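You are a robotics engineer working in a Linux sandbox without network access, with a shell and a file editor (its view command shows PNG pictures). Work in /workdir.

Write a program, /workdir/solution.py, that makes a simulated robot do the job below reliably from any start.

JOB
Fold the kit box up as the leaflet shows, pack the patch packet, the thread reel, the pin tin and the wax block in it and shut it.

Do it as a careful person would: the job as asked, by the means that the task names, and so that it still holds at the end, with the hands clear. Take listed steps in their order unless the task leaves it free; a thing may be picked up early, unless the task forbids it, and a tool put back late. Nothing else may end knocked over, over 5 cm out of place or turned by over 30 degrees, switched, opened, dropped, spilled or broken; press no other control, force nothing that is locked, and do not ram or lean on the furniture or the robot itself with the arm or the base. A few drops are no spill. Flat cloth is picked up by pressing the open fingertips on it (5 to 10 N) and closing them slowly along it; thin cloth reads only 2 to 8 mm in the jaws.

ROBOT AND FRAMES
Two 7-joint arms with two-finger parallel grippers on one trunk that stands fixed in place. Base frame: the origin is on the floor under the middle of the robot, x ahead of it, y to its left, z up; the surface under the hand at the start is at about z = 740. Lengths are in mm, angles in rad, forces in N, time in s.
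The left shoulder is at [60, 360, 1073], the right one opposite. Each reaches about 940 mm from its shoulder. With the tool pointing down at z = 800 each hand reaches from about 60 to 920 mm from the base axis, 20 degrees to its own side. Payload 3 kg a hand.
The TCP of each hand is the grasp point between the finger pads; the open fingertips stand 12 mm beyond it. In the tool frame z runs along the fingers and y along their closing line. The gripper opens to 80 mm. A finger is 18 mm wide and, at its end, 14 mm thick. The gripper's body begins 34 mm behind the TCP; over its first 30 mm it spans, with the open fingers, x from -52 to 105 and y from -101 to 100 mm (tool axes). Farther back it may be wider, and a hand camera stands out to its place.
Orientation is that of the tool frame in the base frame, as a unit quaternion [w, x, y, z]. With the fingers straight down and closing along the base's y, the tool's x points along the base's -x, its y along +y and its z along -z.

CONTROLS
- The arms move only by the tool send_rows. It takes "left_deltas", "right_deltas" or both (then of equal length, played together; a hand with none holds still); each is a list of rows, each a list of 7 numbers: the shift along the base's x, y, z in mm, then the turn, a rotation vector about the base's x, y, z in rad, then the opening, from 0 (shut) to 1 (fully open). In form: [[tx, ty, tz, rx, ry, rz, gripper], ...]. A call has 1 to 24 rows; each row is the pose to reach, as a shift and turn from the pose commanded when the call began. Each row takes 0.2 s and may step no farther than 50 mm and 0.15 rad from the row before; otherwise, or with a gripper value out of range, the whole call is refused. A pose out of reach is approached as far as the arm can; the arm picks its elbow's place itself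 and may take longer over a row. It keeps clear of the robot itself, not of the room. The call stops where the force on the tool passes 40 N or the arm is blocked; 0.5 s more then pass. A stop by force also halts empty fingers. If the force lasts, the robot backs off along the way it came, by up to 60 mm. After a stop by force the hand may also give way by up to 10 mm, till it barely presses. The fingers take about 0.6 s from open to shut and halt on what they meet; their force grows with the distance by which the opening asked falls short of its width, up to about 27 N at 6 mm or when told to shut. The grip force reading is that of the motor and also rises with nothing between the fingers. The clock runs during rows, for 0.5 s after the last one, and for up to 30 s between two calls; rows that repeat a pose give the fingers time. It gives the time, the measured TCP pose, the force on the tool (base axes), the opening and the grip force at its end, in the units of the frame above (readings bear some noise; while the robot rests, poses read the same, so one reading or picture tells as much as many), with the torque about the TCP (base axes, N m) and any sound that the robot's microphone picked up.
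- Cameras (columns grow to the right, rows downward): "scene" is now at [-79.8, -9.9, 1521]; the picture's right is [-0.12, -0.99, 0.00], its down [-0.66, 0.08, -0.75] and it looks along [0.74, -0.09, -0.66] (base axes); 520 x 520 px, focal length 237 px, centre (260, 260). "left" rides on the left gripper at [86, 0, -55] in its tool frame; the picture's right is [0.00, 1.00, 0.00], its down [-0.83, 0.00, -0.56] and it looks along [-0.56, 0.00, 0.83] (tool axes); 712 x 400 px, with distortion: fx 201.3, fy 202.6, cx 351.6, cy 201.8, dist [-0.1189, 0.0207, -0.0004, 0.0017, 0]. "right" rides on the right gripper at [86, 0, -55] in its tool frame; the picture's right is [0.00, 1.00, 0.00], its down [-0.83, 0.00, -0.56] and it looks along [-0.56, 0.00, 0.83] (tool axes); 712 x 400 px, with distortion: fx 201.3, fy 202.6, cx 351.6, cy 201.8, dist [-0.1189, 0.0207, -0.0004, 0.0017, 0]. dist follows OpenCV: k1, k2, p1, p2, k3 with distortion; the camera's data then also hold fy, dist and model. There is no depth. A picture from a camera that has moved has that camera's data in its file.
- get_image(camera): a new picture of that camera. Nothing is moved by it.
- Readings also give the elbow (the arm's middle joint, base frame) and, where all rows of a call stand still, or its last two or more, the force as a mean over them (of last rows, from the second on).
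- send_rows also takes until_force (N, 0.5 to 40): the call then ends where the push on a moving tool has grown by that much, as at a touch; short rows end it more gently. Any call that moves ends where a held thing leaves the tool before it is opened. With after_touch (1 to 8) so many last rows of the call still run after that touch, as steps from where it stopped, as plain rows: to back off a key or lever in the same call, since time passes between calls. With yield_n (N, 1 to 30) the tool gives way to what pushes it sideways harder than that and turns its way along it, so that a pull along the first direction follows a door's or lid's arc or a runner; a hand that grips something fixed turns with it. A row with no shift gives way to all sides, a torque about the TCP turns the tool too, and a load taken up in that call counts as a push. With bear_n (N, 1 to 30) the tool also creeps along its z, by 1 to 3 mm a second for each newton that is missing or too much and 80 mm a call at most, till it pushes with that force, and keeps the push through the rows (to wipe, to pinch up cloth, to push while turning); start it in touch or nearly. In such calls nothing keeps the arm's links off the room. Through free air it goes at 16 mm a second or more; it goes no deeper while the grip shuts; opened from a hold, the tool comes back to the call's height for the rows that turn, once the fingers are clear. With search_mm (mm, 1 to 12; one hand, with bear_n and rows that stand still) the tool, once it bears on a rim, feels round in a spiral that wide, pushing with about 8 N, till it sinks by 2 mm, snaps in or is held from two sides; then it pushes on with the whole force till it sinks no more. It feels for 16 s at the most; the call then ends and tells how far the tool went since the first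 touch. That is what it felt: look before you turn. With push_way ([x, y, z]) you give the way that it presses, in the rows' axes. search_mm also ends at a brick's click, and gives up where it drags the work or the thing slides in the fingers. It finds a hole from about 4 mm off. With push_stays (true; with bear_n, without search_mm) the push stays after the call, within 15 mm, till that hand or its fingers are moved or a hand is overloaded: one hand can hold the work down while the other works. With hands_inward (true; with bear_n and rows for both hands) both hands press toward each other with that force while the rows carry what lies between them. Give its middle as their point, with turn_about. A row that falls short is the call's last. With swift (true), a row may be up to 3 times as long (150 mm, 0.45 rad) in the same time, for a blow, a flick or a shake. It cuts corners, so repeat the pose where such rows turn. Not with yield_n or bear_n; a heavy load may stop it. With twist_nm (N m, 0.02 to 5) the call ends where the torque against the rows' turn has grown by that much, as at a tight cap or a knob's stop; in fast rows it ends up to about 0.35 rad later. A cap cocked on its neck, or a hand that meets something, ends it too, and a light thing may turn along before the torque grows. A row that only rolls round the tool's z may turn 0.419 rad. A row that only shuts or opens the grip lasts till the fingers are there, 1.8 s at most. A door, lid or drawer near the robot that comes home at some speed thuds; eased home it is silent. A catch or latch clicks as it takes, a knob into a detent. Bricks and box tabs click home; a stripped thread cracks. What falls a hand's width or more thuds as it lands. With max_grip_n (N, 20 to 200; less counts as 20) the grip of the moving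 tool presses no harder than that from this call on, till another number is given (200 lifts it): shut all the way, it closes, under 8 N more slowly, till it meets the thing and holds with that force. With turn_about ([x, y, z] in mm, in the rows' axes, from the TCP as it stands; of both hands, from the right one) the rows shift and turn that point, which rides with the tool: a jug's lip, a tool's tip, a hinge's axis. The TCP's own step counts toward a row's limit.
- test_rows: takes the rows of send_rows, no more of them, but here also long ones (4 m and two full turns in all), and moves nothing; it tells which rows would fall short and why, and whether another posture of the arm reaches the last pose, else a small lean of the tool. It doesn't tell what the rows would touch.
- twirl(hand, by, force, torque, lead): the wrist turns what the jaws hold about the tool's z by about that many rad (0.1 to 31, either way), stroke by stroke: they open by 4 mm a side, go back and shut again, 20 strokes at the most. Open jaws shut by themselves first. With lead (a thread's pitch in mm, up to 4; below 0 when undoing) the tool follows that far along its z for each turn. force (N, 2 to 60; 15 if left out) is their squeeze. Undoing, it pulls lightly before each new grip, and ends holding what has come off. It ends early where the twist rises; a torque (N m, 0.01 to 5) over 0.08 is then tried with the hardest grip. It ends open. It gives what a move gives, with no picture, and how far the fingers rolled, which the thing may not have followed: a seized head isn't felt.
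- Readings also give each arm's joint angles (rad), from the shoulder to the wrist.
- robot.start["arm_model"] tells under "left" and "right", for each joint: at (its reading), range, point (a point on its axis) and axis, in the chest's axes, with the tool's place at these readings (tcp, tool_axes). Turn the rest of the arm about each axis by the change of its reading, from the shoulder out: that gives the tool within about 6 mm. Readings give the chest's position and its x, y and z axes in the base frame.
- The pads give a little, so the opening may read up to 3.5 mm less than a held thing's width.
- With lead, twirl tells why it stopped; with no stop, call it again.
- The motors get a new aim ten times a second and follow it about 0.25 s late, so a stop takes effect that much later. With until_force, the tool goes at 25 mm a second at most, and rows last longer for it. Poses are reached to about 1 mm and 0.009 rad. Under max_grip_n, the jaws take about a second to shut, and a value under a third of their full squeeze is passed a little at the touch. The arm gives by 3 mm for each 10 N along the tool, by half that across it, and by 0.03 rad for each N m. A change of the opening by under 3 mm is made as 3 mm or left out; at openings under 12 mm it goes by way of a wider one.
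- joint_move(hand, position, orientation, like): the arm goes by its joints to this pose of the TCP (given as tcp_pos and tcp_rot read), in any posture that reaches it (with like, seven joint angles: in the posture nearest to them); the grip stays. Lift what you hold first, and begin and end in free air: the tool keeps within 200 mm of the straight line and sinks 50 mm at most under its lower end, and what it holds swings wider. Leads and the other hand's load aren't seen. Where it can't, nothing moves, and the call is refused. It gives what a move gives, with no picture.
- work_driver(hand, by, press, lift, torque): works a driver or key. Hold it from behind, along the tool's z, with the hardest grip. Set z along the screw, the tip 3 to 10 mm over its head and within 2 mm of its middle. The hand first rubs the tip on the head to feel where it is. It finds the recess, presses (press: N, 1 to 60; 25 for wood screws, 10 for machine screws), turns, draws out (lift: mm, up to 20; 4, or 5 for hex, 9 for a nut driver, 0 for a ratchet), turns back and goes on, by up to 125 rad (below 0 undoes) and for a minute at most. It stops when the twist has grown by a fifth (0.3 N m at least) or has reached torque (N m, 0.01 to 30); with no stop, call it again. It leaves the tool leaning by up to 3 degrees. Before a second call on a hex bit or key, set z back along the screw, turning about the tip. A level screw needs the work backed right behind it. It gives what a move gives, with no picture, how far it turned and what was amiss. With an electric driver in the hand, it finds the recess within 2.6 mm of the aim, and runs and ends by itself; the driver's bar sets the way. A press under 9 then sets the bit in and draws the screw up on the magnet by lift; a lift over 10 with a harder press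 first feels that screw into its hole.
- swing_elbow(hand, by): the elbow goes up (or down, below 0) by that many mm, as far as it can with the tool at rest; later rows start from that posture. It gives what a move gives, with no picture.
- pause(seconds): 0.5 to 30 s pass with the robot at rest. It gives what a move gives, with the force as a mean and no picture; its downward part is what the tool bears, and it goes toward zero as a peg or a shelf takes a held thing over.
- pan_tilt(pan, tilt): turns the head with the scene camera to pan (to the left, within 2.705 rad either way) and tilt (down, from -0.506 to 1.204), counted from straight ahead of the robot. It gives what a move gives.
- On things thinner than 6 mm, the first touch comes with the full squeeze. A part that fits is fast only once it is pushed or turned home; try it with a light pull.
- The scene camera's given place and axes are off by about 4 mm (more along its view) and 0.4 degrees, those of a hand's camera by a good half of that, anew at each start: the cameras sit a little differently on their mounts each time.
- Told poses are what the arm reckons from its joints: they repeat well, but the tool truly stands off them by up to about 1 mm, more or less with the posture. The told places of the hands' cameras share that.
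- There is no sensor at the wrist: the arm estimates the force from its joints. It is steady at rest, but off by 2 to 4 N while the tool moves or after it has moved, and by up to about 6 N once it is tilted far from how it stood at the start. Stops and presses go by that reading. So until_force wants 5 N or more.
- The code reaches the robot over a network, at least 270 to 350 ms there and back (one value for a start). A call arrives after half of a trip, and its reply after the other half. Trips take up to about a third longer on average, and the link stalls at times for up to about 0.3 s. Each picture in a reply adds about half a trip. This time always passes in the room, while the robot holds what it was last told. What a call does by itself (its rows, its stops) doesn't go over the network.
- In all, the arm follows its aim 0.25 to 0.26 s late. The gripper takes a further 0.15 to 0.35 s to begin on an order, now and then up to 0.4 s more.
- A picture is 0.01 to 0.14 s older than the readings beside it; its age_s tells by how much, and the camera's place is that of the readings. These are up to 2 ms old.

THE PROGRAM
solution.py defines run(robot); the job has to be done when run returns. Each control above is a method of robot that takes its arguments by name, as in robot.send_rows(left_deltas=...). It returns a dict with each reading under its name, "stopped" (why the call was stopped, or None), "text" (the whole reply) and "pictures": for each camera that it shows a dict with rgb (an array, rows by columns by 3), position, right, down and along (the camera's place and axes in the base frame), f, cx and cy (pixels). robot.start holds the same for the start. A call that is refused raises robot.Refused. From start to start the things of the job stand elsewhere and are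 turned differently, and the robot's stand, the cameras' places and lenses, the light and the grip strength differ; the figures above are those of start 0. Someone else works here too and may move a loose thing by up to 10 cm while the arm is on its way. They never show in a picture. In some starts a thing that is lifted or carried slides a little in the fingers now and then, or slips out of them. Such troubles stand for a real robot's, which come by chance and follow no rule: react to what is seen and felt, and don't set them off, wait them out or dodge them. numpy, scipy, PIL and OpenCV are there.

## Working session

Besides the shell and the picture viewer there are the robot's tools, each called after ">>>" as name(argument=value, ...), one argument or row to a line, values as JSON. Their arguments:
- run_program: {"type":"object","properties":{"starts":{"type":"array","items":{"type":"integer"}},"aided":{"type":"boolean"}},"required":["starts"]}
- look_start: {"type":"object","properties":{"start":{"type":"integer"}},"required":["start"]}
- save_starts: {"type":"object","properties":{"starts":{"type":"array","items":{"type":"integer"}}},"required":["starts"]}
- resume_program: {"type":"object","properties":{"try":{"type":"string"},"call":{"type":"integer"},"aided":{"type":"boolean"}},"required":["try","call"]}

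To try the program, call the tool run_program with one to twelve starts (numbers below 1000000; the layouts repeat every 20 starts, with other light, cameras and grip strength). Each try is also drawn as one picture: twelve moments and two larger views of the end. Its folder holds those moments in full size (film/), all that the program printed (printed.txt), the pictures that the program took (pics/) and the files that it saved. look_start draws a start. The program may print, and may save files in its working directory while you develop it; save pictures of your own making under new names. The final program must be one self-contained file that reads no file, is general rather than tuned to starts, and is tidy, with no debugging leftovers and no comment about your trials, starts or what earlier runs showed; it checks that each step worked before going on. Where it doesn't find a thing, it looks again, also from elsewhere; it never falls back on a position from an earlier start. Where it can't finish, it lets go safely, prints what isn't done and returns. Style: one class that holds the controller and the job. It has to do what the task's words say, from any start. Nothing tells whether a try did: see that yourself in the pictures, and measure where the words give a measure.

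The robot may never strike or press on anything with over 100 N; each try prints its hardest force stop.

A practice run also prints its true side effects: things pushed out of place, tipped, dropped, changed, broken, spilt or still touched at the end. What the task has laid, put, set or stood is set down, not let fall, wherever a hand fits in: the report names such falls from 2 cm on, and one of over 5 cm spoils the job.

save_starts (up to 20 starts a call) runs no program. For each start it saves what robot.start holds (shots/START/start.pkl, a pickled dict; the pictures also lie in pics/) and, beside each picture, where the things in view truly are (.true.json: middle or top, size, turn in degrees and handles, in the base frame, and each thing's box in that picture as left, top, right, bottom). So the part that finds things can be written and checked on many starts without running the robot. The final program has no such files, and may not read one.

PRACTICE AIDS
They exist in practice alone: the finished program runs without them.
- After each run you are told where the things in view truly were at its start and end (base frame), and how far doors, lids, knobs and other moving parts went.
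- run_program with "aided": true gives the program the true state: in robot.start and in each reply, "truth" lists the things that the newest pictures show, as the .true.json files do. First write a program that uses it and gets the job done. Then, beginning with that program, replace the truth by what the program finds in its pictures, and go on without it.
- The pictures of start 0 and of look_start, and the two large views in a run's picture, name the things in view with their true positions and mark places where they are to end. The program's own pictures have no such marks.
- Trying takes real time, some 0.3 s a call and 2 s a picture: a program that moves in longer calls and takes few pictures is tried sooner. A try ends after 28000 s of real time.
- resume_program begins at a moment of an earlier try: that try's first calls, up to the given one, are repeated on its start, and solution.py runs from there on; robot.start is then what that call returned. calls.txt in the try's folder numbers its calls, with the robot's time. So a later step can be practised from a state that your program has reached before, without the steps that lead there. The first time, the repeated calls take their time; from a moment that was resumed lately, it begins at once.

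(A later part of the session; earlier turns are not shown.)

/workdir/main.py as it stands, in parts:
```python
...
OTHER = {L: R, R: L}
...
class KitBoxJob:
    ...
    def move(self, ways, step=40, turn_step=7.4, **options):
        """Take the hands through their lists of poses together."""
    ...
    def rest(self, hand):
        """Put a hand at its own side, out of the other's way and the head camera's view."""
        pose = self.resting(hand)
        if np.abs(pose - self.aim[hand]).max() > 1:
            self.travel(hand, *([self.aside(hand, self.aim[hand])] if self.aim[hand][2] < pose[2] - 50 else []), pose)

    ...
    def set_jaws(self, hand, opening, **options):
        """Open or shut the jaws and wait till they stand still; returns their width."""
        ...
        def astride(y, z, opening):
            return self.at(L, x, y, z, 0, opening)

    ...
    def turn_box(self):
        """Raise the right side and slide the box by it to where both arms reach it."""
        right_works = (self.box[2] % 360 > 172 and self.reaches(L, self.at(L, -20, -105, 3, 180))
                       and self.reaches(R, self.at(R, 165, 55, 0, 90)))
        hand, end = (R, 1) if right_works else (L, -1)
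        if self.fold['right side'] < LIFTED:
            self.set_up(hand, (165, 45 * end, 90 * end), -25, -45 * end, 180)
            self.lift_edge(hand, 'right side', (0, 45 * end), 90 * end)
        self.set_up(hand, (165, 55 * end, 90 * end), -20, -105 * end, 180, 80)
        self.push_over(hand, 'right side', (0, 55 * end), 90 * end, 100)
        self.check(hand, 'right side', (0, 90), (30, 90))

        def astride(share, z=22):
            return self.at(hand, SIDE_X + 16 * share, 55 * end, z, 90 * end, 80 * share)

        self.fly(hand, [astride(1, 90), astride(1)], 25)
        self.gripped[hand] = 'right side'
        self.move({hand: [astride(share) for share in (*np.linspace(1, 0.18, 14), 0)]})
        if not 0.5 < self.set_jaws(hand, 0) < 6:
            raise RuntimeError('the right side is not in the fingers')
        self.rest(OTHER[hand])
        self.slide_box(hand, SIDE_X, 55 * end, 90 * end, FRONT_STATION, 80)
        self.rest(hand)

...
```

View /workdir/runs/075_start69/film.png

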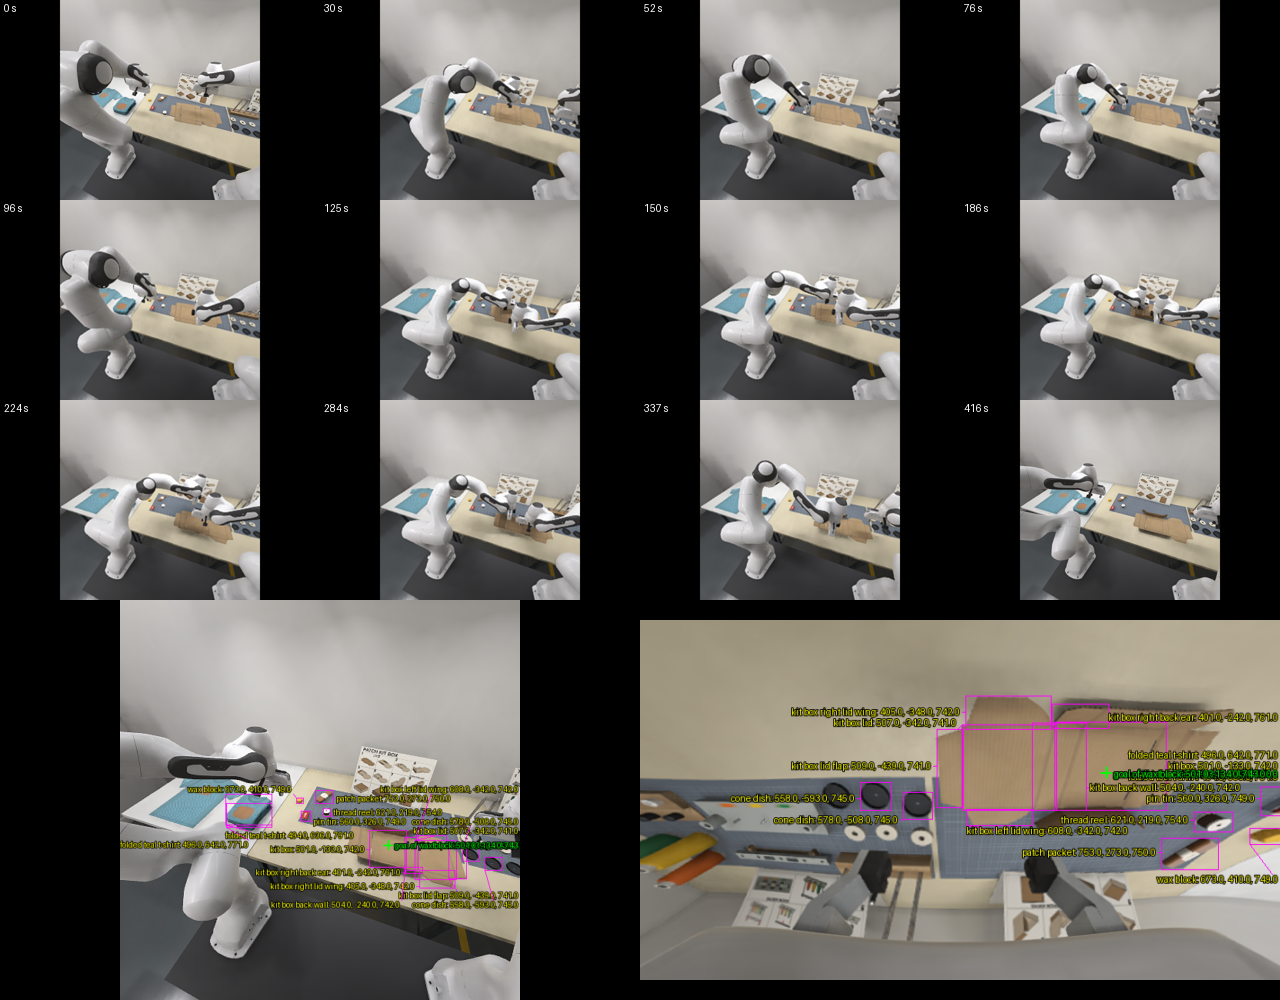

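```bash
cd /workdir && python3 - <<'E'
import cv2,numpy as np
d='runs/075_start69/pics/'
ims=[]
for n in (176,181,188,194,202,241):
    im=cv2.imread(d+f'{n}_left.png'); cv2.putText(im,str(n),(5,16),0,.55,(0,0,255),2); ims.append(im)
cv2.imwrite('v/a.png',np.vstack([np.hstack(ims[i:i+2]) for i in range(0,6,2)]))
E
cat runs/075_start69/pics/188_left.json; cat dev.py; cat mk.py
```

```text
{"position": [351.7, 5.2, 937.0], "right": [0.9998, 0.0216, 0.0026], "down": [0.0164, -0.828, 0.5605], "along": [0.0143, -0.5603, -0.8282], "f": 201.3, "cx": 351.6, "cy": 201.8, "fy": 202.6, "dist": [-0.1189, 0.0207, -0.0004, 0.0017, 0], "model": "radial", "age_s": 0.034}

# ---- development only ----
import pickle, base64, zlib, time, inspect, traceback
np.set_printoptions(precision=1, suppress=True, linewidth=250)
STATE, OPT = '@STATE@', '@OPT@'
LOG, MOV = open('log.txt', 'w'), open('moves.txt', 'w')


def log(*a, to=(LOG, MOV)):
    for f in to:
        f.write(' '.join(' '.join(map(str, a)).replace('[ ', '[').replace('. ', ' ').replace('.]', ']').split()) + '\n'); f.flush()


def print(*a):
    log('!!', *a)


def short(n):
    return ''.join(w[0] for w in n.split()).upper()


class Spy:
    def __init__(s, robot):
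        s.robot, s.start, s.Refused, s.T, s.t, s.last = robot, robot.start, robot.Refused, {}, robot.start['t'], []
        s.note(robot.start)

    def note(s, r):
        s.t = r.get('t', s.t)
        s.last = r.get('truth', s.last)
        s.T.update({t['name']: t for t in s.last})

    def __getattr__(s, name):
        def call(**k):
            r = getattr(s.robot, name)(**k)
            s.note(r)
            return r
        return call


class Dev(KitBoxJob):
    pics, states, sends, tag = [], [], [], ''

    def true(s, n):
        t = s.robot.T.get(n)
        return None if t is None else np.array([*t['centre'][:2], t['yaw']])

    def folds(s):
        return ' '.join(f"{short(t['name'][8:])}{t['now']:.0f}" for t in s.robot.last if t['name'].startswith('kit box ') and abs(t.get('now', 0)) > 2)

    def err(s, p, n, sym=360):
        t = s.true(n)
        if t is None or p is None:
            return None
        e = p - t
        e[2] = (e[2] + sym / 2) % sym - sym / 2
        return e

    def where(s):
        return '<'.join(f'{f.function}:{f.lineno}' for f in [f for f in inspect.stack(0)[2:9] if f.function not in ('move', 'fly', 'travel', 'rise', 'attempt', 'run', 'look', 'view', 'picture', 'set_jaws')][:2])

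    def send(s, rows, options):
        super().send(rows, options)
        r, o = s.reply, []
        box = s.true('kit box') if s.robot.last else s.box
        box = np.zeros(3) if box is None else box
        B = turn([0, 0, -box[2]])
        for h in (L, R):
            if h in rows or s.pins[h]:
                m = s.measured(h)
                o.append(f"{h[0]}{local(m[:3] + tool_axes(m) @ TIP, box)} e{(B @ (m - s.aim[h])[:3])} F{(B @ s.force(h)).round()} w{r[h + '_width']} g{r[h + '_grasp_force']:.0f}")
                if h in rows and (np.abs(m - s.aim[h])[:3].max() > 12 or np.abs(m - s.aim[h])[3:6].max() > 4) and not r['stopped']:
                    log('  off', s.where(), h, (m - s.aim[h])[:6], to=[LOG])
        s.sends.append(dict(tag=s.tag, where=s.where(), t=r['t'], hands=list(rows), q={h: r[h + '_joint angles'] for h in (L, R)}, aim={h: s.aim[h].copy() for h in (L, R)},
                            m={h: s.measured(h) for h in (L, R)}, stop=r['stopped'], now={t['name']: t.get('now') for t in s.robot.last}))
        log(f"{r['t']:.1f}", s.where(), *o, r['stopped'] or '', r.get('heard') or '', '|', box, s.folds(), to=[MOV])
        if r['stopped'] or r.get('heard'):
            log('  ', f"{r['t']:.1f}", s.where(), (r['stopped'] or '')[:60], r.get('heard') or '', to=[LOG])

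    def stand_by(s, hand, pose):
        t = s.robot.t
        super().stand_by(hand, pose)
        log('  stand_by', hand, f'{s.robot.t - t:.1f}s elbow {s.elbow_out(hand):.0f}', np.array(s.reply[hand + '_joint angles']), (s.measured(hand) - s.aim[hand])[:6], s.reply['stopped'] or '', to=[MOV])

    def pin(s, hand, *a, **k):
        super().pin(hand, *a, **k)
        log(f'  elb {s.elbow_out(L):.0f}/{s.elbow_out(R):.0f}', to=[MOV])

    def state(s):
        return pickle.dumps({**{k: v for k, v in s.__dict__.items() if k not in ('robot', 'reply', 'bare', 'clutter', 'lie')},
                             'lies': {n: [l is s.lie[n] for l in THINGS[n]].index(True) for n in THINGS}})

    def picture(s, camera):
        p = super().picture(camera)
        s.pics.append(dict(cam=camera, tag=s.tag, where=s.where(), position=p['position'], state=s.state(), T=dict(s.robot.T), seen=[t['name'] for t in s.robot.last],
                           reply={k: v for k, v in s.reply.items() if k not in ('pictures', 'text', 'truth')}))
        return p

    def fit(s, *a, **k):
        r = super().fit(*a, **k)
        s.share = r[1]
        return r

    def fit_box(s, view, place, *a):
        ok = super().fit_box(view, place, *a)
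        e = s.err(s.box, 'kit box')
        bad = not ok or (e is not None and (np.abs(e[:2]).max() > 3 or abs(e[2]) > 1.5))
        log(f'  p{len(s.pics) - 1} box', e if e is not None else s.box, f'{s.share:.2f}', '' if ok else 'NOFIT', to=(LOG, MOV) if bad else [MOV])
        if OPT.get('trust') and e is not None and s.mount[L].any() and (not ok or np.abs(e).max() > 3):
            s.box, ok = s.true('kit box'), True
        return ok

    def angle(s, view, panel, *a):
        seen, t = super().angle(view, panel, *a), s.robot.T.get('kit box ' + panel, {}).get('now')
        if panel == 'inner wall' and t is not None:
            t = round(t + s.robot.T['kit box wall top']['now'], 1)
        log(f'  p{len(s.pics) - 1} {short(panel)} {seen:.0f}/{t}')
        if OPT.get('trust') and t is not None:
            seen = s.fold[panel] = t
        return seen

    def sighting(s, views, name, lie, area):
        r = super().sighting(views, name, lie, area)
        log(f'  p{len(s.pics) - 1} {name} lie{[l is lie for l in THINGS[name]].index(True)} {r[0]:.2f}', s.err(r[1], name, lie.symmetry), to=[MOV])
        return r

    def find_thing(s, views, name, *a):
        ok = super().find_thing(views, name, *a)
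        e, k, tilt = s.err(s.things.get(name), name, min(180, s.lie[name].symmetry)), [l is s.lie[name] for l in THINGS[name]].index(True), s.robot.T.get(name, {}).get('tilt', 0)
        bad = not ok or k or 10 < tilt < 170 or (e is not None and (np.abs(e[:2]).max() > 3 or (abs(e[2]) > 6 and name[0] == 'p')))
        log(f'  p{len(s.pics) - 1} {name}', s.things.get(name), e, f'LIE{k}/{tilt}' if k or tilt > 10 else '', '' if ok else 'NOT SEEN', to=(LOG, MOV) if bad else [MOV])
        return ok

    def seat(s, view, name, grip):
        r, t, m = super().seat(view, name, grip), s.robot.T.get(name), s.measured(L)
        log(f'  p{len(s.pics) - 1} seat {r[0]:.1f} {s.share:.2f}', '' if t is None else (np.array(t['centre']) - m[:3]) @ tool_axes(m), '' if t is None else t['tilt'])
        return r

    def attempt(s, step, *a, **k):
        s.tag = step.__name__ + ' ' + ' '.join(map(str, a))
        s.states.append(dict(tag=s.tag, t=s.robot.t, index=s.index, state=s.state(), more=dict(bare=s.bare, clutter=s.clutter)))
        pickle.dump(s.states, open('states.pkl', 'wb'))
        if s.index == OPT.get('stop'):
            raise SystemExit
        log(f'#{s.index} t={s.robot.t:.0f} {s.tag}')
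        ok = super().attempt(step, *a, **{**k, **OPT.get('attempt', {})})
        s.index += 1
        if step.__name__ == 'calibrate':
            log('   mount', s.mount[a[0]], s.err(s.box, 'kit box'), f'{s.share:.2f}')
        elif step.__name__ == 'pack' and s.robot.last:
            log('  ', *[f"{n[:3]}{local((*t['centre'][:2], t['centre'][2]), s.true('kit box'))} y{wrap(t['yaw'] - s.true('kit box')[2]):.0f} t{t['tilt']}" for n, t in s.robot.T.items() if n in THINGS and s.in_box(t['centre'])])
        elif step.__name__ != 'rest':
            log('  ', s.true('kit box') if s.robot.last else s.box, s.folds())
        pickle.dump(s.pics, open('pics.pkl', 'wb'))
        return ok

    index = 0

    def steps(s):
        return super().steps()[s.index:]


def run(robot):
    job = Dev(Spy(robot))
    if STATE:
        aim = job.aim
        job.__dict__.update(pickle.loads(zlib.decompress(base64.b64decode(STATE))))
        if np.abs(aim[L] - job.aim[L])[:3].max() > 20:
            job.aim = aim
        job.lie.update({n: THINGS[n][k] for n, k in job.__dict__.get('lies', {}).items()})
    try:
        exec(OPT.get('code', 'job.run()'), {**globals(), 'job': job, 'self': job})
    except SystemExit:
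        pass
    except Exception:
        LOG.write(''.join(traceback.format_exc().splitlines(True)[-9:]))
    pickle.dump(job.pics, open('pics.pkl', 'wb'))
    pickle.dump(job.sends, open('sends.pkl', 'wb'))
    LOG.flush()
"""mk.py [trust] [stop=N] [tries=N] [from=RUN:INDEX] [code=FILE] -> solution.py (dev build)"""
import sys,glob,pickle,base64,zlib
opt={}; state=''
for a in sys.argv[1:]:
    k,_,v=a.partition('=')
    if k=='trust': opt[k]=1
    elif k=='stop': opt[k]=int(v)
    elif k=='tries': opt['attempt']={'tries':int(v)}
    elif k=='code': opt[k]=open(v).read()
    elif k=='from':
        run,i=v.split(':'); d=glob.glob(f'runs/{run}*')[0]; S=[s for s in pickle.load(open(d+'/states.pkl','rb')) if s['index']==int(i)][0]
        st={**pickle.loads(S['state']),**S['more'],'index':int(i)}; state=base64.b64encode(zlib.compress(pickle.dumps(st))).decode()
        call=[l.split() for l in open(d+'/calls.txt')]; c=min(call,key=lambda l:abs(float(l[1])-S['t']))
        print('resume',d[5:],'call',c,S['tag'],S['t'])
m=open('main.py').read(); m=m[:m.index('def run(robot)')]
open('solution.py','w').write(m+open('dev.py').read().replace("'@STATE@'",repr(state)).replace("'@OPT@'",repr(opt)))
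```

View /workdir/v/a.png

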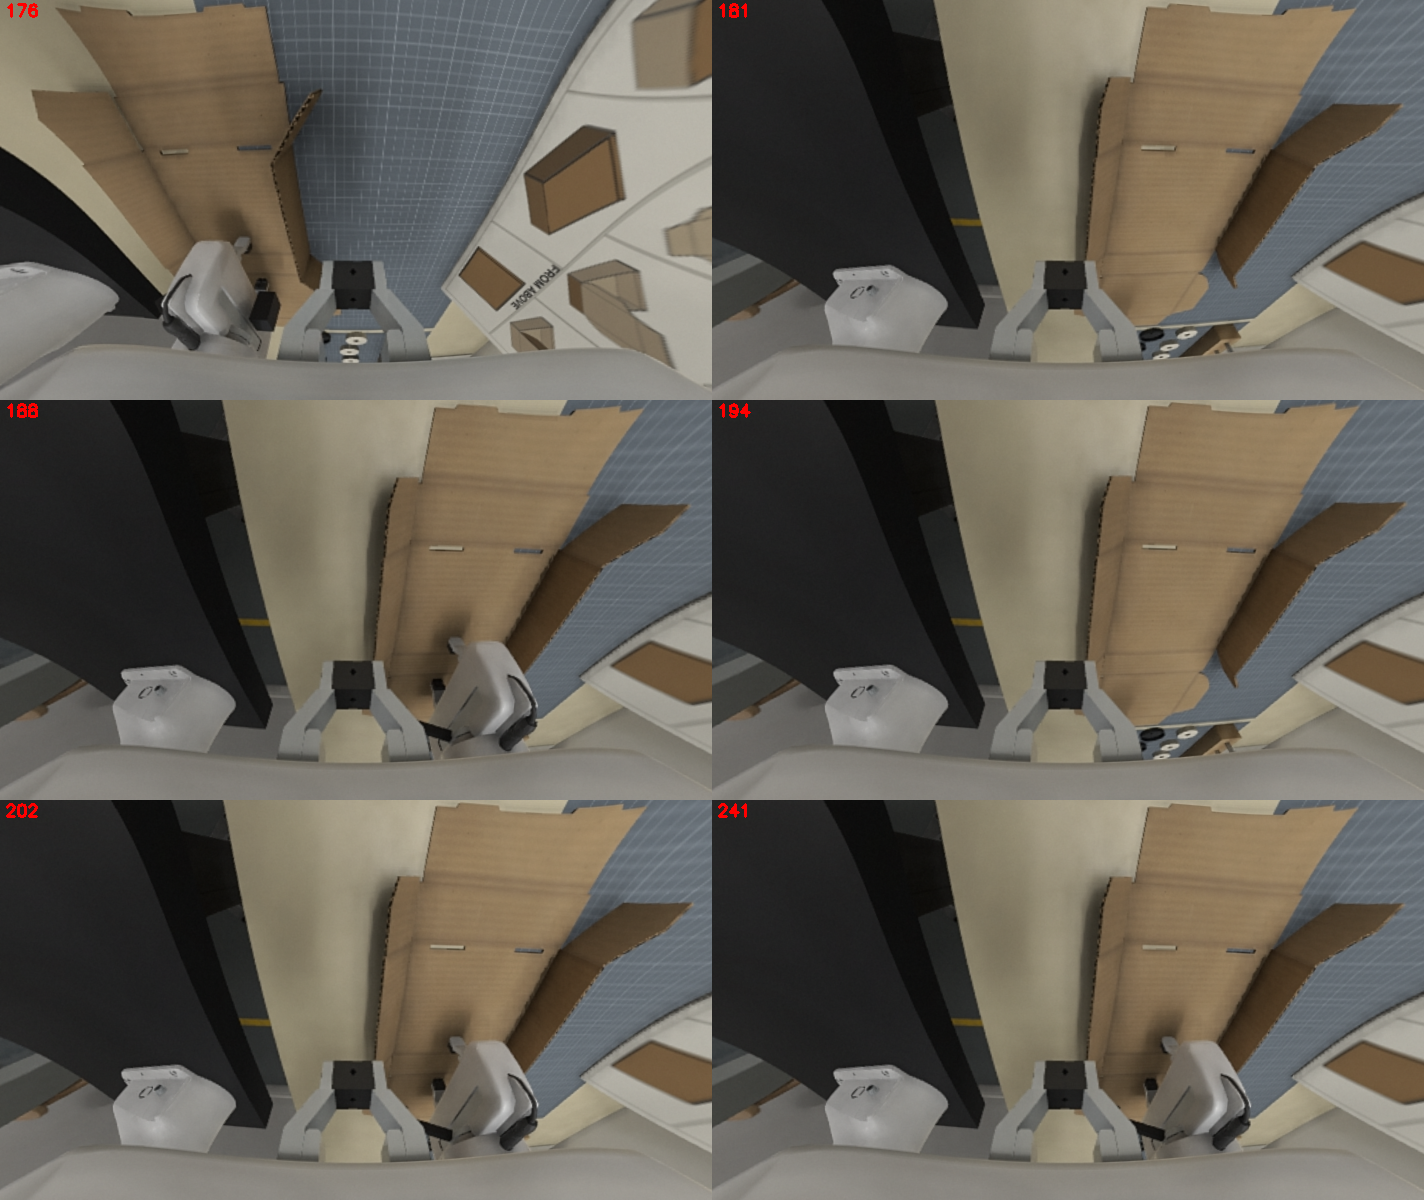

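```bash
cd /workdir && python3 mk.py stop=7 tries=1; cat ov.py; cat rl.py | head -60
```

```text
import sys,cv2,numpy as np,main,ds
from main import *
def undist(c,cam):
    focal, size = (355, (780, 780)) if cam == 'scene' else (300, (1100, 620))
    K=np.array([[c['f'],0,c['cx']-.5],[0,c.get('fy',c['f']),c['cy']-.5],[0,0,1]]); I=np.array([[focal,0,size[0]/2],[0,focal,size[1]/2],[0,0,1]])
    m=cv2.initUndistortRectifyMap(K,np.array(c.get('dist',np.zeros(5)),float),None,I,size,cv2.CV_32FC1)
    return cv2.remap(np.ascontiguousarray(c['rgb'][...,::-1]),*m,cv2.INTER_CUBIC)
def wire(im,view,solids,col=(0,255,0)):
    for s in solids:
        for face in np.split(s,2)[1:]:
            for a,b in zip(face,np.roll(face,1,0)):
                P=(np.linspace(a,b,30)-view['position'])@view['matrix'].T; P=P[P[:,2]>8]
                if len(P)>1: cv2.polylines(im,[np.round(16*P[:,:2]/P[:,2:]).astype('i4')],False,col,1,cv2.LINE_AA,4)
if __name__=='__main__':
    D=ds.old(); ims=[]
    for i in map(int,sys.argv[1].split(',')):
        d=D[i]; j=KitBoxJob(ds.Rb(d['reply'])); j.box=d['box']; j.fold=d['fold']; v=j.view(d['cam'])
        im=cv2.convertScaleAbs(undist(d['reply']['pictures'][d['cam']],d['cam']),alpha=1.3)
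        if len(sys.argv)>2: wire(im,v,[placed(s,j.box) for s in j.box_solids()])
        im=im[:520,130:970].copy(); cv2.putText(im,f"{i} {d['name']}",(5,18),0,.6,(0,0,255),1); ims.append(im)
    cv2.imwrite('v/a.png',np.vstack([np.hstack(ims[i:i+2]) for i in range(0,len(ims),2)]))
import pickle,numpy as np,cv2,ov,pv
from main import *
from col import truth
import ds
np.set_printoptions(precision=2,suppress=True,linewidth=200)
class J(KitBoxJob):
    def rest(s,h): pass
ims=[]
def one(j,c,cam,p,tag):
    v=j.view(cam); im=ov.undist(c,cam).astype(np.float32)
    x,y=np.meshgrid(np.arange(-45,45,.75),np.arange(-45,45,.75)); px,_=j.project(v,np.dstack([x+p[0],y+p[1],0*x+768]))
    t=sample(im,px); r=np.hypot(x,y); b,g,rr=np.log(t+4).transpose(2,0,1); col=np.dstack([rr-g,g-b,g])-j.card_colour[cam]
    print(tag,'top',np.median(col[(r>7)&(r<15)],0),'ring',np.median(col[(r>26)&(r<34)],0),'hole',col[r<6][:,2].min().round(2), 'd',np.linalg.norm(v['position']-(*p[:2],768)).round())
    ims.append(np.clip(t,0,255).astype('u1'))
for s in range(20):
    d=pickle.load(open(f'shots/{s}/start.pkl','rb')); T=truth(s); j=J(ds.Rb(d)); j.box=np.array([*T['kit box']['centre'][:2],T['kit box']['yaw']])
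    if 'thread reel' in T: one(j,d['pictures'][L],L,T['thread reel']['centre'],s)
P=pv.load('043')
for i,p in enumerate(P):
    if 'thread reel' in p['seen'] and p['cam']==L and i in (20,21,27,28,29,30,33,34,35):
        j,c=pv.job(p); one(j,c,L,p['T']['thread reel']['centre'],f'p{i}')
while len(ims)%10: ims.append(ims[0]*0)
cv2.imwrite('v/a.png',np.vstack([np.hstack(ims[i:i+10]) for i in range(0,len(ims),10)]))
```

>>> run_program(
  starts=[69],
  aided=true,
)

```text
start 69: the program ran to its end; ended at 189 s after 89 calls; force stops 1, the hardest at 40 N; side effects: none; picture: runs/076_start69/film.png
truly, at the start (base frame, mm): kit box middle [620.0, -66.0, 741.0], turned -175.0 degrees; patch packet middle [753.0, 273.0, 750.0], turned 155.0 degrees; kit box inside top [620.0, -68.0, 743.0], turned -175.0 degrees; thread reel middle [530.0, 175.0, 754.0], turned -63.0 degrees; pin tin middle [560.0, 326.0, 749.0], turned 4.0 degrees; wax block middle [673.0, 410.0, 749.0], turned -42.0 degrees; kit box back wall middle [629.0, -173.0, 741.0], turned to -0.0 degrees (shut 90.0, open 0.0); kit box left back ear middle [741.0, -163.0, 741.0], turned to 0.0 degrees (shut 90.0, open 0.0); folded teal t-shirt middle [494.0, 636.0, 791.0], turned -90.0 degrees; kit box left side middle [732.0, -56.0, 741.0], turned to 0.0 degrees (shut 90.0, open 0.0); kit box right back ear middle [518.0, -182.0, 741.0], turned to 0.0 degrees (shut 90.0, open 0.0); kit box lid middle [638.0, -275.0, 741.0], turned to 0.0 degrees (shut 90.0, open 0.0); kit box right side middle [508.0, -76.0, 741.0], turned to 0.0 degrees (shut 90.0, open 0.0); folded teal t-shirt middle [496.0, 642.0, 771.0], turned -89.0 degrees; kit box left lid wing middle [740.0, -269.0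, 741.0], turned to 0.0 degrees (shut 90.0, open 0.0); folded teal t-shirt middle [484.0, 636.0, 750.0], turned -91.0 degrees
truly, at the end (base frame, mm): kit box middle [638.0, -65.0, 742.0], turned -174.0 degrees; patch packet middle [753.0, 273.0, 750.0], turned 155.0 degrees; kit box inside top [638.0, -66.0, 743.0], turned -174.0 degrees; thread reel middle [521.0, 218.0, 754.0], turned -63.0 degrees; pin tin middle [560.0, 326.0, 749.0], turned 4.0 degrees; wax block middle [673.0, 410.0, 749.0], turned -42.0 degrees; folded teal t-shirt middle [494.0, 636.0, 791.0], turned -90.0 degrees; cone dish middle [578.0, -508.0, 745.0], turned -90.0 degrees; kit box right lid wing middle [560.0, -287.0, 742.0], turned to 0.0 degrees (shut 90.0, open 0.0); folded teal t-shirt middle [496.0, 642.0, 771.0], turned -89.0 degrees; cone dish middle [558.0, -593.0, 745.0], turned -90.0 degrees; folded teal t-shirt middle [484.0, 636.0, 750.0], turned -91.0 degrees; felt pad middle [668.0, -508.0, 746.0], turned -90.0 degrees; kit box lid flap middle [672.0, -370.0, 742.0], turned to 0.0 degrees (shut 90.0, open 0.0); kit box right back ear middle [547.0, -182.0, 761.0], turned to 0.0 degrees (shut 90.0, open 0.0); felt pad middle [653.0, -588.0, 746.0], turned -90.0 degrees
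truly, parts that move: kit box back wall turns from 90 (shut) to 0 (open) degrees: -0 at the start, -0.1 to -0 on the way, -0 at the end; kit box left back ear turns from 90 (shut) to 0 (open) degrees: 0 at the start, 0 to 0 on the way, 0 at the end; kit box left side turns from 90 (shut) to 0 (open) degrees: 0 at the start, 0 to 0.2 on the way, 0.2 at the end; kit box right back ear turns from 90 (shut) to 0 (open) degrees: 0 at the start, 0 to 0 on the way, 0 at the end; kit box lid turns from 90 (shut) to 0 (open) degrees: 0 at the start, 0 to 0 on the way, 0 at the end; kit box right side turns from 90 (shut) to 0 (open) degrees: 0 at the start, 0 to 94.9 on the way, 48.6 at the end; kit box left lid wing turns from 90 (shut) to 0 (open) degrees: 0 at the start, 0 to 0 on the way, 0 at the end; kit box right lid wing turns from 90 (shut) to 0 (open) degrees: 0 at the start, 0 to 0 on the way, 0 at the end
```

```bash
cd /workdir && ./G 076; ./G 076 '^#4' | tail -32; echo; ./G 069 '^#4' | grep -B6 -A3 stopped | head -30
```

```text
#0 t=0 find_box ; p0 box [-13.2 0.7 0.2] 0.99 ; [620 -66 -175]
#1 t=4 calibrate right ; mount [-3.1 0.7 -0.1 -0.1 -0 -0.1] [0.6 -0.3 -0.2] 0.94
#2 t=18 calibrate left ; mount [-1.8 -2.1 0.2 0.2 -0 -0 ] [-0.6 -0.2 -0.3] 0.93
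#3 t=37 clear_table ; p12 wax block [671.6 406.8 24.8] [-1.4 -3.2 6.8] ; [620 -66 -175]
#4 t=78 turn_box ; p15 RS 29/24.9 ; p15 RS 26/24.9 ; p18 RS 50/46.8 ; p18 RS 48/46.8 ; 168.3 turn_box:1263 stopped in row 15 (left hand): the force on the tool passed
!! turn_box : stopped in row 15 (left hand): the force on the tool passed its limit at 40 N ; [638 -65 -174] RS49
#5 t=176 rest right
#6 t=181 rest left
!! Not done: turn the box, fold the left side, fold the right side, fold the left front ear, fold the right front ear, fold the front wall, clear the way on, draw the box on, fold the right back ear, 
p16 box [-0.5 -0.6 -0.4] 0.99
141.9 stand_by:368 l[72 -294.2 150] e[0.5 0.7 0] F[-1 -0 -1] w79.9 g0 | 
stand_by left 1.7s elbow 38 [-1.2 0.7 1.4 2.4 -0.9 0.9 -2.1] [-0.4 -0.7 0 0.1 -0.1 0.1]
143.9 pin:406 l[-19.5 -104.4 104.7] e[0.6 -0 -0.3] F[1 -1 1] w79.9 g0 | 
145.5 pin:407 l[-19.8 -104.1 12.4] e[0.3 0.2 0.4] F[0 -0 -1] w79.9 g0 | 
148.9 pin:411 l[-20.5 -103.9 2.6] e[-0.4 0.5 5.4] F[2 -4 12] w79.5 g0 | 
150.4 pin:414 l[-20.7 -103.6 2.5] e[-0.5 0.7 9.8] F[4 -6 21] w79.5 g0 | 
elb 62/53
p17 box [-0.1 -1 -0.4] 0.99
152.6 push_over:1132 l[-20.9 -104.4 2.5] e[-0.6 0.9 9.8] F[2 -5 22] w79.5 g0 r[163.3 53.4 14.8] e[0.4 -0.6 0.5] F[1 -1 0] w0.0 g33 | [622 -67 -174]
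156.6 push_over:1134 l[-20.4 -104.5 2.1] e[-1.1 1 9.4] F[1 -4 22] w79.5 g0 r[96.5 53.9 45.8] e[0.5 -0.3 1.9] F[4 1 4] w0.0 g34 | [623 -67 -174] RS95
159.5 push_over:1138 l[-20.4 -104.4 2.1] e[-1.1 1 9.4] F[1 -4 23] w79.5 g0 r[147.7 54.2 90.9] e[0.7 0.2 0.9] F[0 1 -0] w0.0 g33 | RS47
160.5 push_over:1140 l[-20.5 -104.4 2.1] e[-1.2 1.1 9.4] F[1 -4 22] w79.5 g0 r[147.3 53.7 105] e[0.4 -0.2 0] F[-0 0 -0] w0.0 g33 | 
161.5 push_over:1140 l[-20.5 -104.4 2.1] e[-1.2 1.1 9.4] F[1 -4 22] w79.5 g0 r[147.1 53.8 130.6] e[0.2 -0.1 0.6] F[-0 -1 1] w0.0 g34 | 
p18 RS 50/46.8
p18 box [-0.2 -0 -0.1] 0.73
p18 RS 48/46.8
164.5 turn_box:1261 l[-20.5 -104.4 2.1] e[-1.2 1.1 9.4] F[1 -4 22] w79.5 g0 r[103.4 54.6 22.4] e[0.6 -0.2 0.4] F[0 -1 1] w79.9 g0 | 
168.3 turn_box:1263 l[-21.4 -103.9 2.5] e[-1.2 1.5 9.8] F[-1 1 2] w79.9 g1 r[86.7 55.8 23.3] e[1 0.9 1.3] F[0 -1 1] w3.0 g43 stopped in row 15 (left hand): the force on the tool passed its limit at 40 N | [622 -67 -174] 
!! turn_box : stopped in row 15 (left hand): the force on the tool passed its limit at 40 N
170.2 let_go:1444 l[-20.8 -103.8 22] e[0.6 0 -0.5] F[-1 1 -0] w79.9 g0 | 
171.5 let_go:1446 l[-21.5 -103.9 129.9] e[-0 -0.1 -0.1] F[-2 0 -1] w79.9 g0 | 
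173.2 let_go:1442 r[100.1 56 23.4] e[0.3 -0.4 0.1] F[1 -1 1] w32.9 g0 | [635 -65 -174] RS53
175.0 let_go:1444 r[103.5 55.8 43] e[0.7 -0.3 -0.3] F[1 -2 1] w32.9 g0 | [638 -65 -174] RS49
176.4 let_go:1446 r[103.3 55.6 129.7] e[0.4 -0.5 -0.3] F[0 -1 -1] w32.9 g0 | 
[638 -65 -174] RS49
#5 t=176 rest right
181.0 rest:379 r[226.1 342.5 239.2] e[1 -0.8 -0.8] F[1 1 0] w79.9 g0 | 
#6 t=181 rest left
186.6 rest:379 l[123.2 -457 216.9] e[-0.1 0.5 -0.6] F[0 2 -0] w79.9 g0 | 
188.6 rest:379 l[135.6 -512.2 240] e[0.4 -0.3 0] F[0 2 -0] w79.9 g0 | 
!! Not done: turn the box, fold the left side, fold the right side, fold the left front ear, fold the right front ear, fold the front wall, clear the way on, draw the box on, fold the right back ear, fold the left back e

159.8 push_over:1130 l[148.4 -56.3 104.4] e[0.8 0.2 -0.6] F[0 -1 0] w0.0 r[-17.1 104 2.8] e[0.3 -0.4 7.2] F[-4 2 22] w79.7 | 
160.8 push_over:1130 l[148 -56.4 130.4] e[0.4 0.1 0.4] F[-1 1 0] w0.0 r[-17.1 104 2.8] e[0.3 -0.4 7.2] F[-4 2 22] w79.7 | 
p18 RS 51/47.8
p18 box [1.6 1.8 -0.5] 0.79
p18 RS 50/47.8
164.0 turn_box:1251 l[104.3 -56.4 22.6] e[0.1 0.3 0.6] F[-1 -0 2] w79.7 r[-17.1 104 2.8] e[0.3 -0.4 7.2] F[-4 1 22] w79.7 | 
166.5 turn_box:1253 l[87.1 -57 23.5] e[2.5 -1.1 1.5] F[0 3 -0] w2.9 r[-20.4 105.2 3.2] e[0.5 0 7.6] F[-2 0 6] w79.8 stopped in row 8 (right hand): the force on the tool passed its limit at 77 N | [541 -225 68] RS89
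!! turn_box : stopped in row 8 (right hand): the force on the tool passed its limit at 77 N
168.2 let_go:1432 l[90.8 -55.9 22.9] e[0.1 0.6 -0.6] F[-1 0 0] w33.0 r[-19.7 103.6 3.3] e[-0.1 -0.1 0.1] F[-1 1 1] w79.8 | [539 -227 67] RS62
170.1 let_go:1434 l[102.3 -51.4 42.5] e[-0.2 0.4 -1] F[-0 -1 0] w33.0 r[-16.1 102.4 3] e[-0 -0.1 -0.2] F[-1 1 1] w79.8 | [535 -235 64] RS54
171.5 let_go:1436 l[102 -50.9 129.9] e[-0.5 0.9 -0.1] F[0 2 1] w32.9 r[-16.1 102.4 3] e[-0 -0.1 -0.2] F[-1 1 1] w79.8 | RS48
--
962.6 press:1190 l[14.6 -78.3 13.1] e[-0.7 -0.3 0.1] F[0 2 1] w10.5 | [493 -136 179]
964.4 press:1186 l[13.7 -78.1 13.2] e[-0.6 -0.1 0.2] F[1 2 0] w14.6 | [492 -136 179]
966.7 press:1189 l[13.8 -77.8 10.1] e[-0.5 1.6 6.9] F[2 -1 13] w14.6 | [492 -135 179]
968.6 press:1189 l[13.6 -77.4 10] e[-0.6 2.9 13.9] F[4 -2 31] w14.6 | 
970.5 press:1190 l[14.1 -77 13.2] e[-0.2 0 0.2] F[1 1 -0] w14.6 | 
972.1 press:1186 l[14 -78.1 13.1] e[-0.3 -0.1 0.1] F[2 1 -0] w9.2 | [492 -136 179]
975.0 press:1189 l[13.7 -78.8 8.5] e[-0.6 2.1 7.4] F[-0 0 2] w9.5 stopped in row 8 (left hand): the held thing left the tool click, click | IW96 WT85
976.2 press:1189 l[13.7 -78.7 8.4] e[-0.6 2.2 7.3] F[-0 2 15] w9.5 r[-60.7 93.1 105.6] e[0.4 -0.5 0.6] F[1 2 1] w79.9 | 
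978.1 press:1189 l[13.8 -78.8 8] e[-0.5 2.6 13.6] F[3 -2 32] w9.7 | IW90 WT90
979.4 press:1189 l[13.7 -78.7 8] e[-0.6 3.1 15.5] F[4 -2 35] w9.7 | 
```

View /workdir/runs/076_start69/film.png

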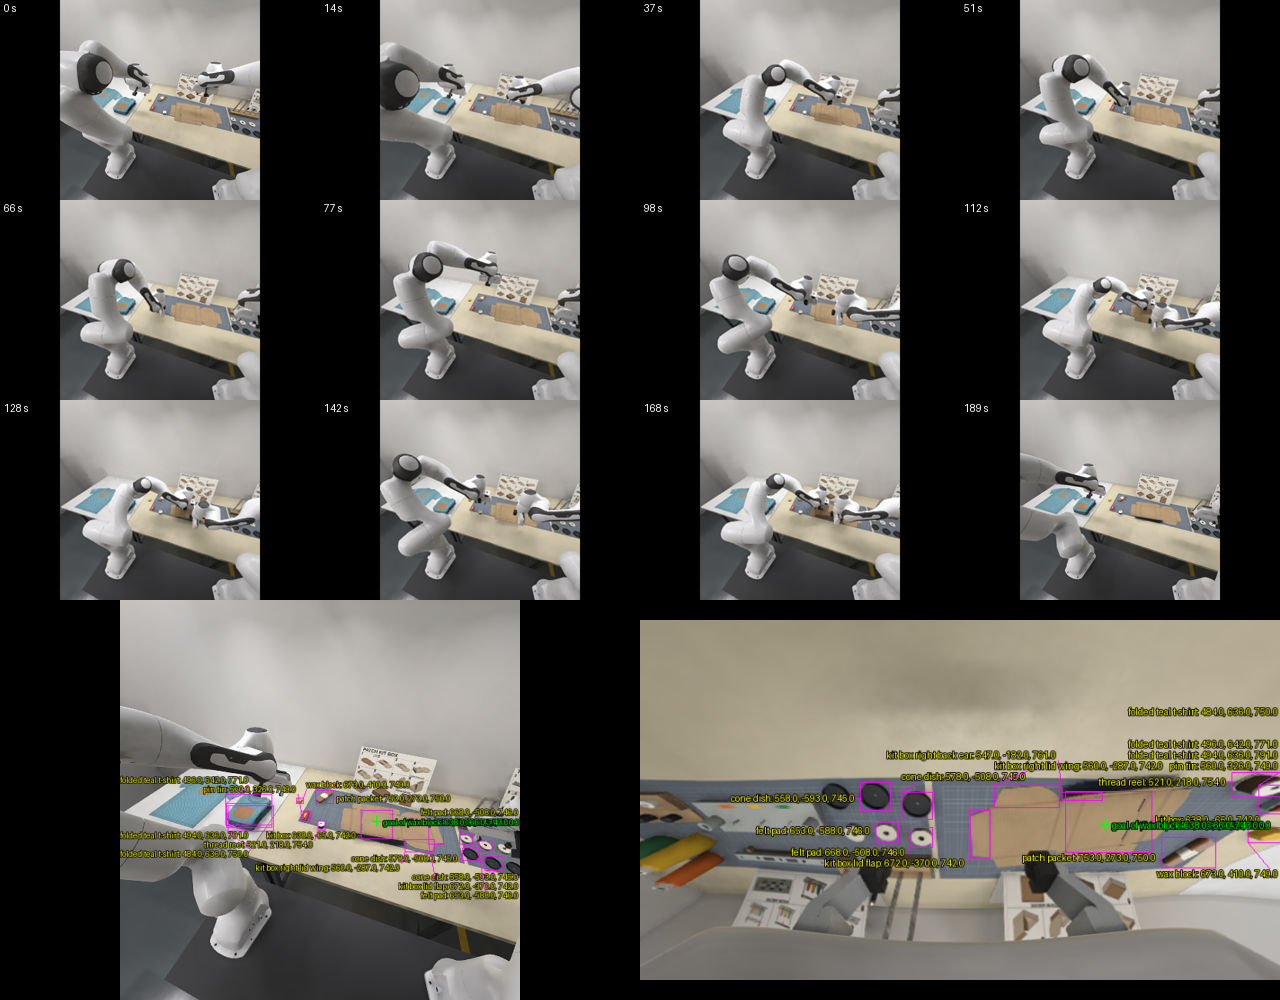

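```bash
cd /workdir && python3 - <<'E'
s=open('main.py').read()
old="""        self.gripped[hand] = 'right side'
        self.move({hand: [astride(share) for share in (*np.linspace(1, 0.18, 14), 0)]})
        if not 0.5 < self.set_jaws(hand, 0) < 6:
            raise RuntimeError('the right side is not in the fingers')
        self.rest(OTHER[hand])
"""
new="""        self.move({hand: [astride(share) for share in (*np.linspace(1, 0.18, 12), 0.09, 0.09)]})
        self.rest(OTHER[hand])      # first, so that the two arms do not strain against each other
        self.gripped[hand] = 'right side'
        if not 0.5 < self.set_jaws(hand, 0) < 6:
            raise RuntimeError('the right side is not in the fingers')
"""
assert old in s
s=s.replace(old,new)
open('main.py','w').write(s)
E
python3 mk.py stop=7 tries=2; cat pv.py; grep -h ' box \[' runs/074*/moves.txt | awk '{print $NF=="NOFIT"?$(NF-1):$NF}' | sort -n | uniq -c | head -30 | tr '\n' ';'
```

```text
"""pv.py run picks [cols] [scale] [w]: program's pictures (undistorted) with the believed model; also a loader"""
import sys,glob,pickle,json,numpy as np,cv2,ov,ds
from main import *
def load(run):
    d=glob.glob(f'runs/{run}*')[0]; P=pickle.load(open(d+'/pics.pkl','rb')); fs=[f for f in sorted(glob.glob(d+'/pics/*.png'),key=lambda f:int(f.split('/')[-1].split('_')[0])) if '/000_' not in f]
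    more=pickle.load(open(d+'/states.pkl','rb'))[-1]['more']
    meta=[json.load(open(f[:-4]+'.json')) for f in fs]; k=0
    for p in P:
        for i in range(k,len(fs)):
            if fs[i].endswith(p['cam']+'.png') and np.allclose(meta[i]['position'],p['position'],atol=.06): p['file']=fs[i]; k=i+1; break
        p['run']=d[5:8]; p['more']=more
    return P
def job(p,cls=KitBoxJob):
    c=ds.load(p['file']); j=cls(ds.Rb({**p['reply'],'pictures':{p['cam']:c}})); j.__dict__.update(pickle.loads(p['state'])); j.__dict__.update(p['more']); j.lie.update({n:THINGS[n][k] for n,k in j.__dict__.get('lies',{}).items()}); return j,c
def tbox(p): t=p['T']['kit box']; return np.array([*t['centre'][:2],t['yaw']])
if __name__=='__main__':
    a=sys.argv; P=load(a[1]); cols=int(a[3]) if len(a)>3 else 3; sc=float(a[4]) if len(a)>4 else .55; ims=[]
    for i in map(int,a[2].split(',')):
        p=P[i]; j,c=job(p); v=j.view(p['cam']); im=cv2.convertScaleAbs(ov.undist(c,p['cam']),alpha=1.25)
        if len(a)>5: ov.wire(im,v,j.box_solids())
        im=cv2.resize(im[:560,130:970] if p['cam']!='scene' else np.pad(im[110:670],((0,0),(30,30),(0,0))),None,fx=sc,fy=sc,interpolation=cv2.INTER_AREA); cv2.putText(im,f"{i} {p['tag']}",(5,14),0,.45,(0,0,255),1); ims.append(im)
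    while len(ims)%cols: ims.append(ims[0]*0)
    cv2.imwrite('v/a.png',np.vstack([np.hstack(ims[i:i+cols]) for i in range(0,len(ims),cols)]))
      1 0.27;      1 0.58;      1 0.60;      3 0.66;      3 0.67;      4 0.68;      2 0.69;      1 0.70;      1 0.71;      5 0.72;      6 0.73;      3 0.74;      2 0.75;      1 0.76;      2 0.77;      9 0.78;      4 0.79;      6 0.80;      7 0.81;      7 0.82;     10 0.83;      6 0.84;     21 0.85;     11 0.86;     16 0.87;     17 0.88;     17 0.89;     13 0.90;     13 0.91;     27 0.92;
```

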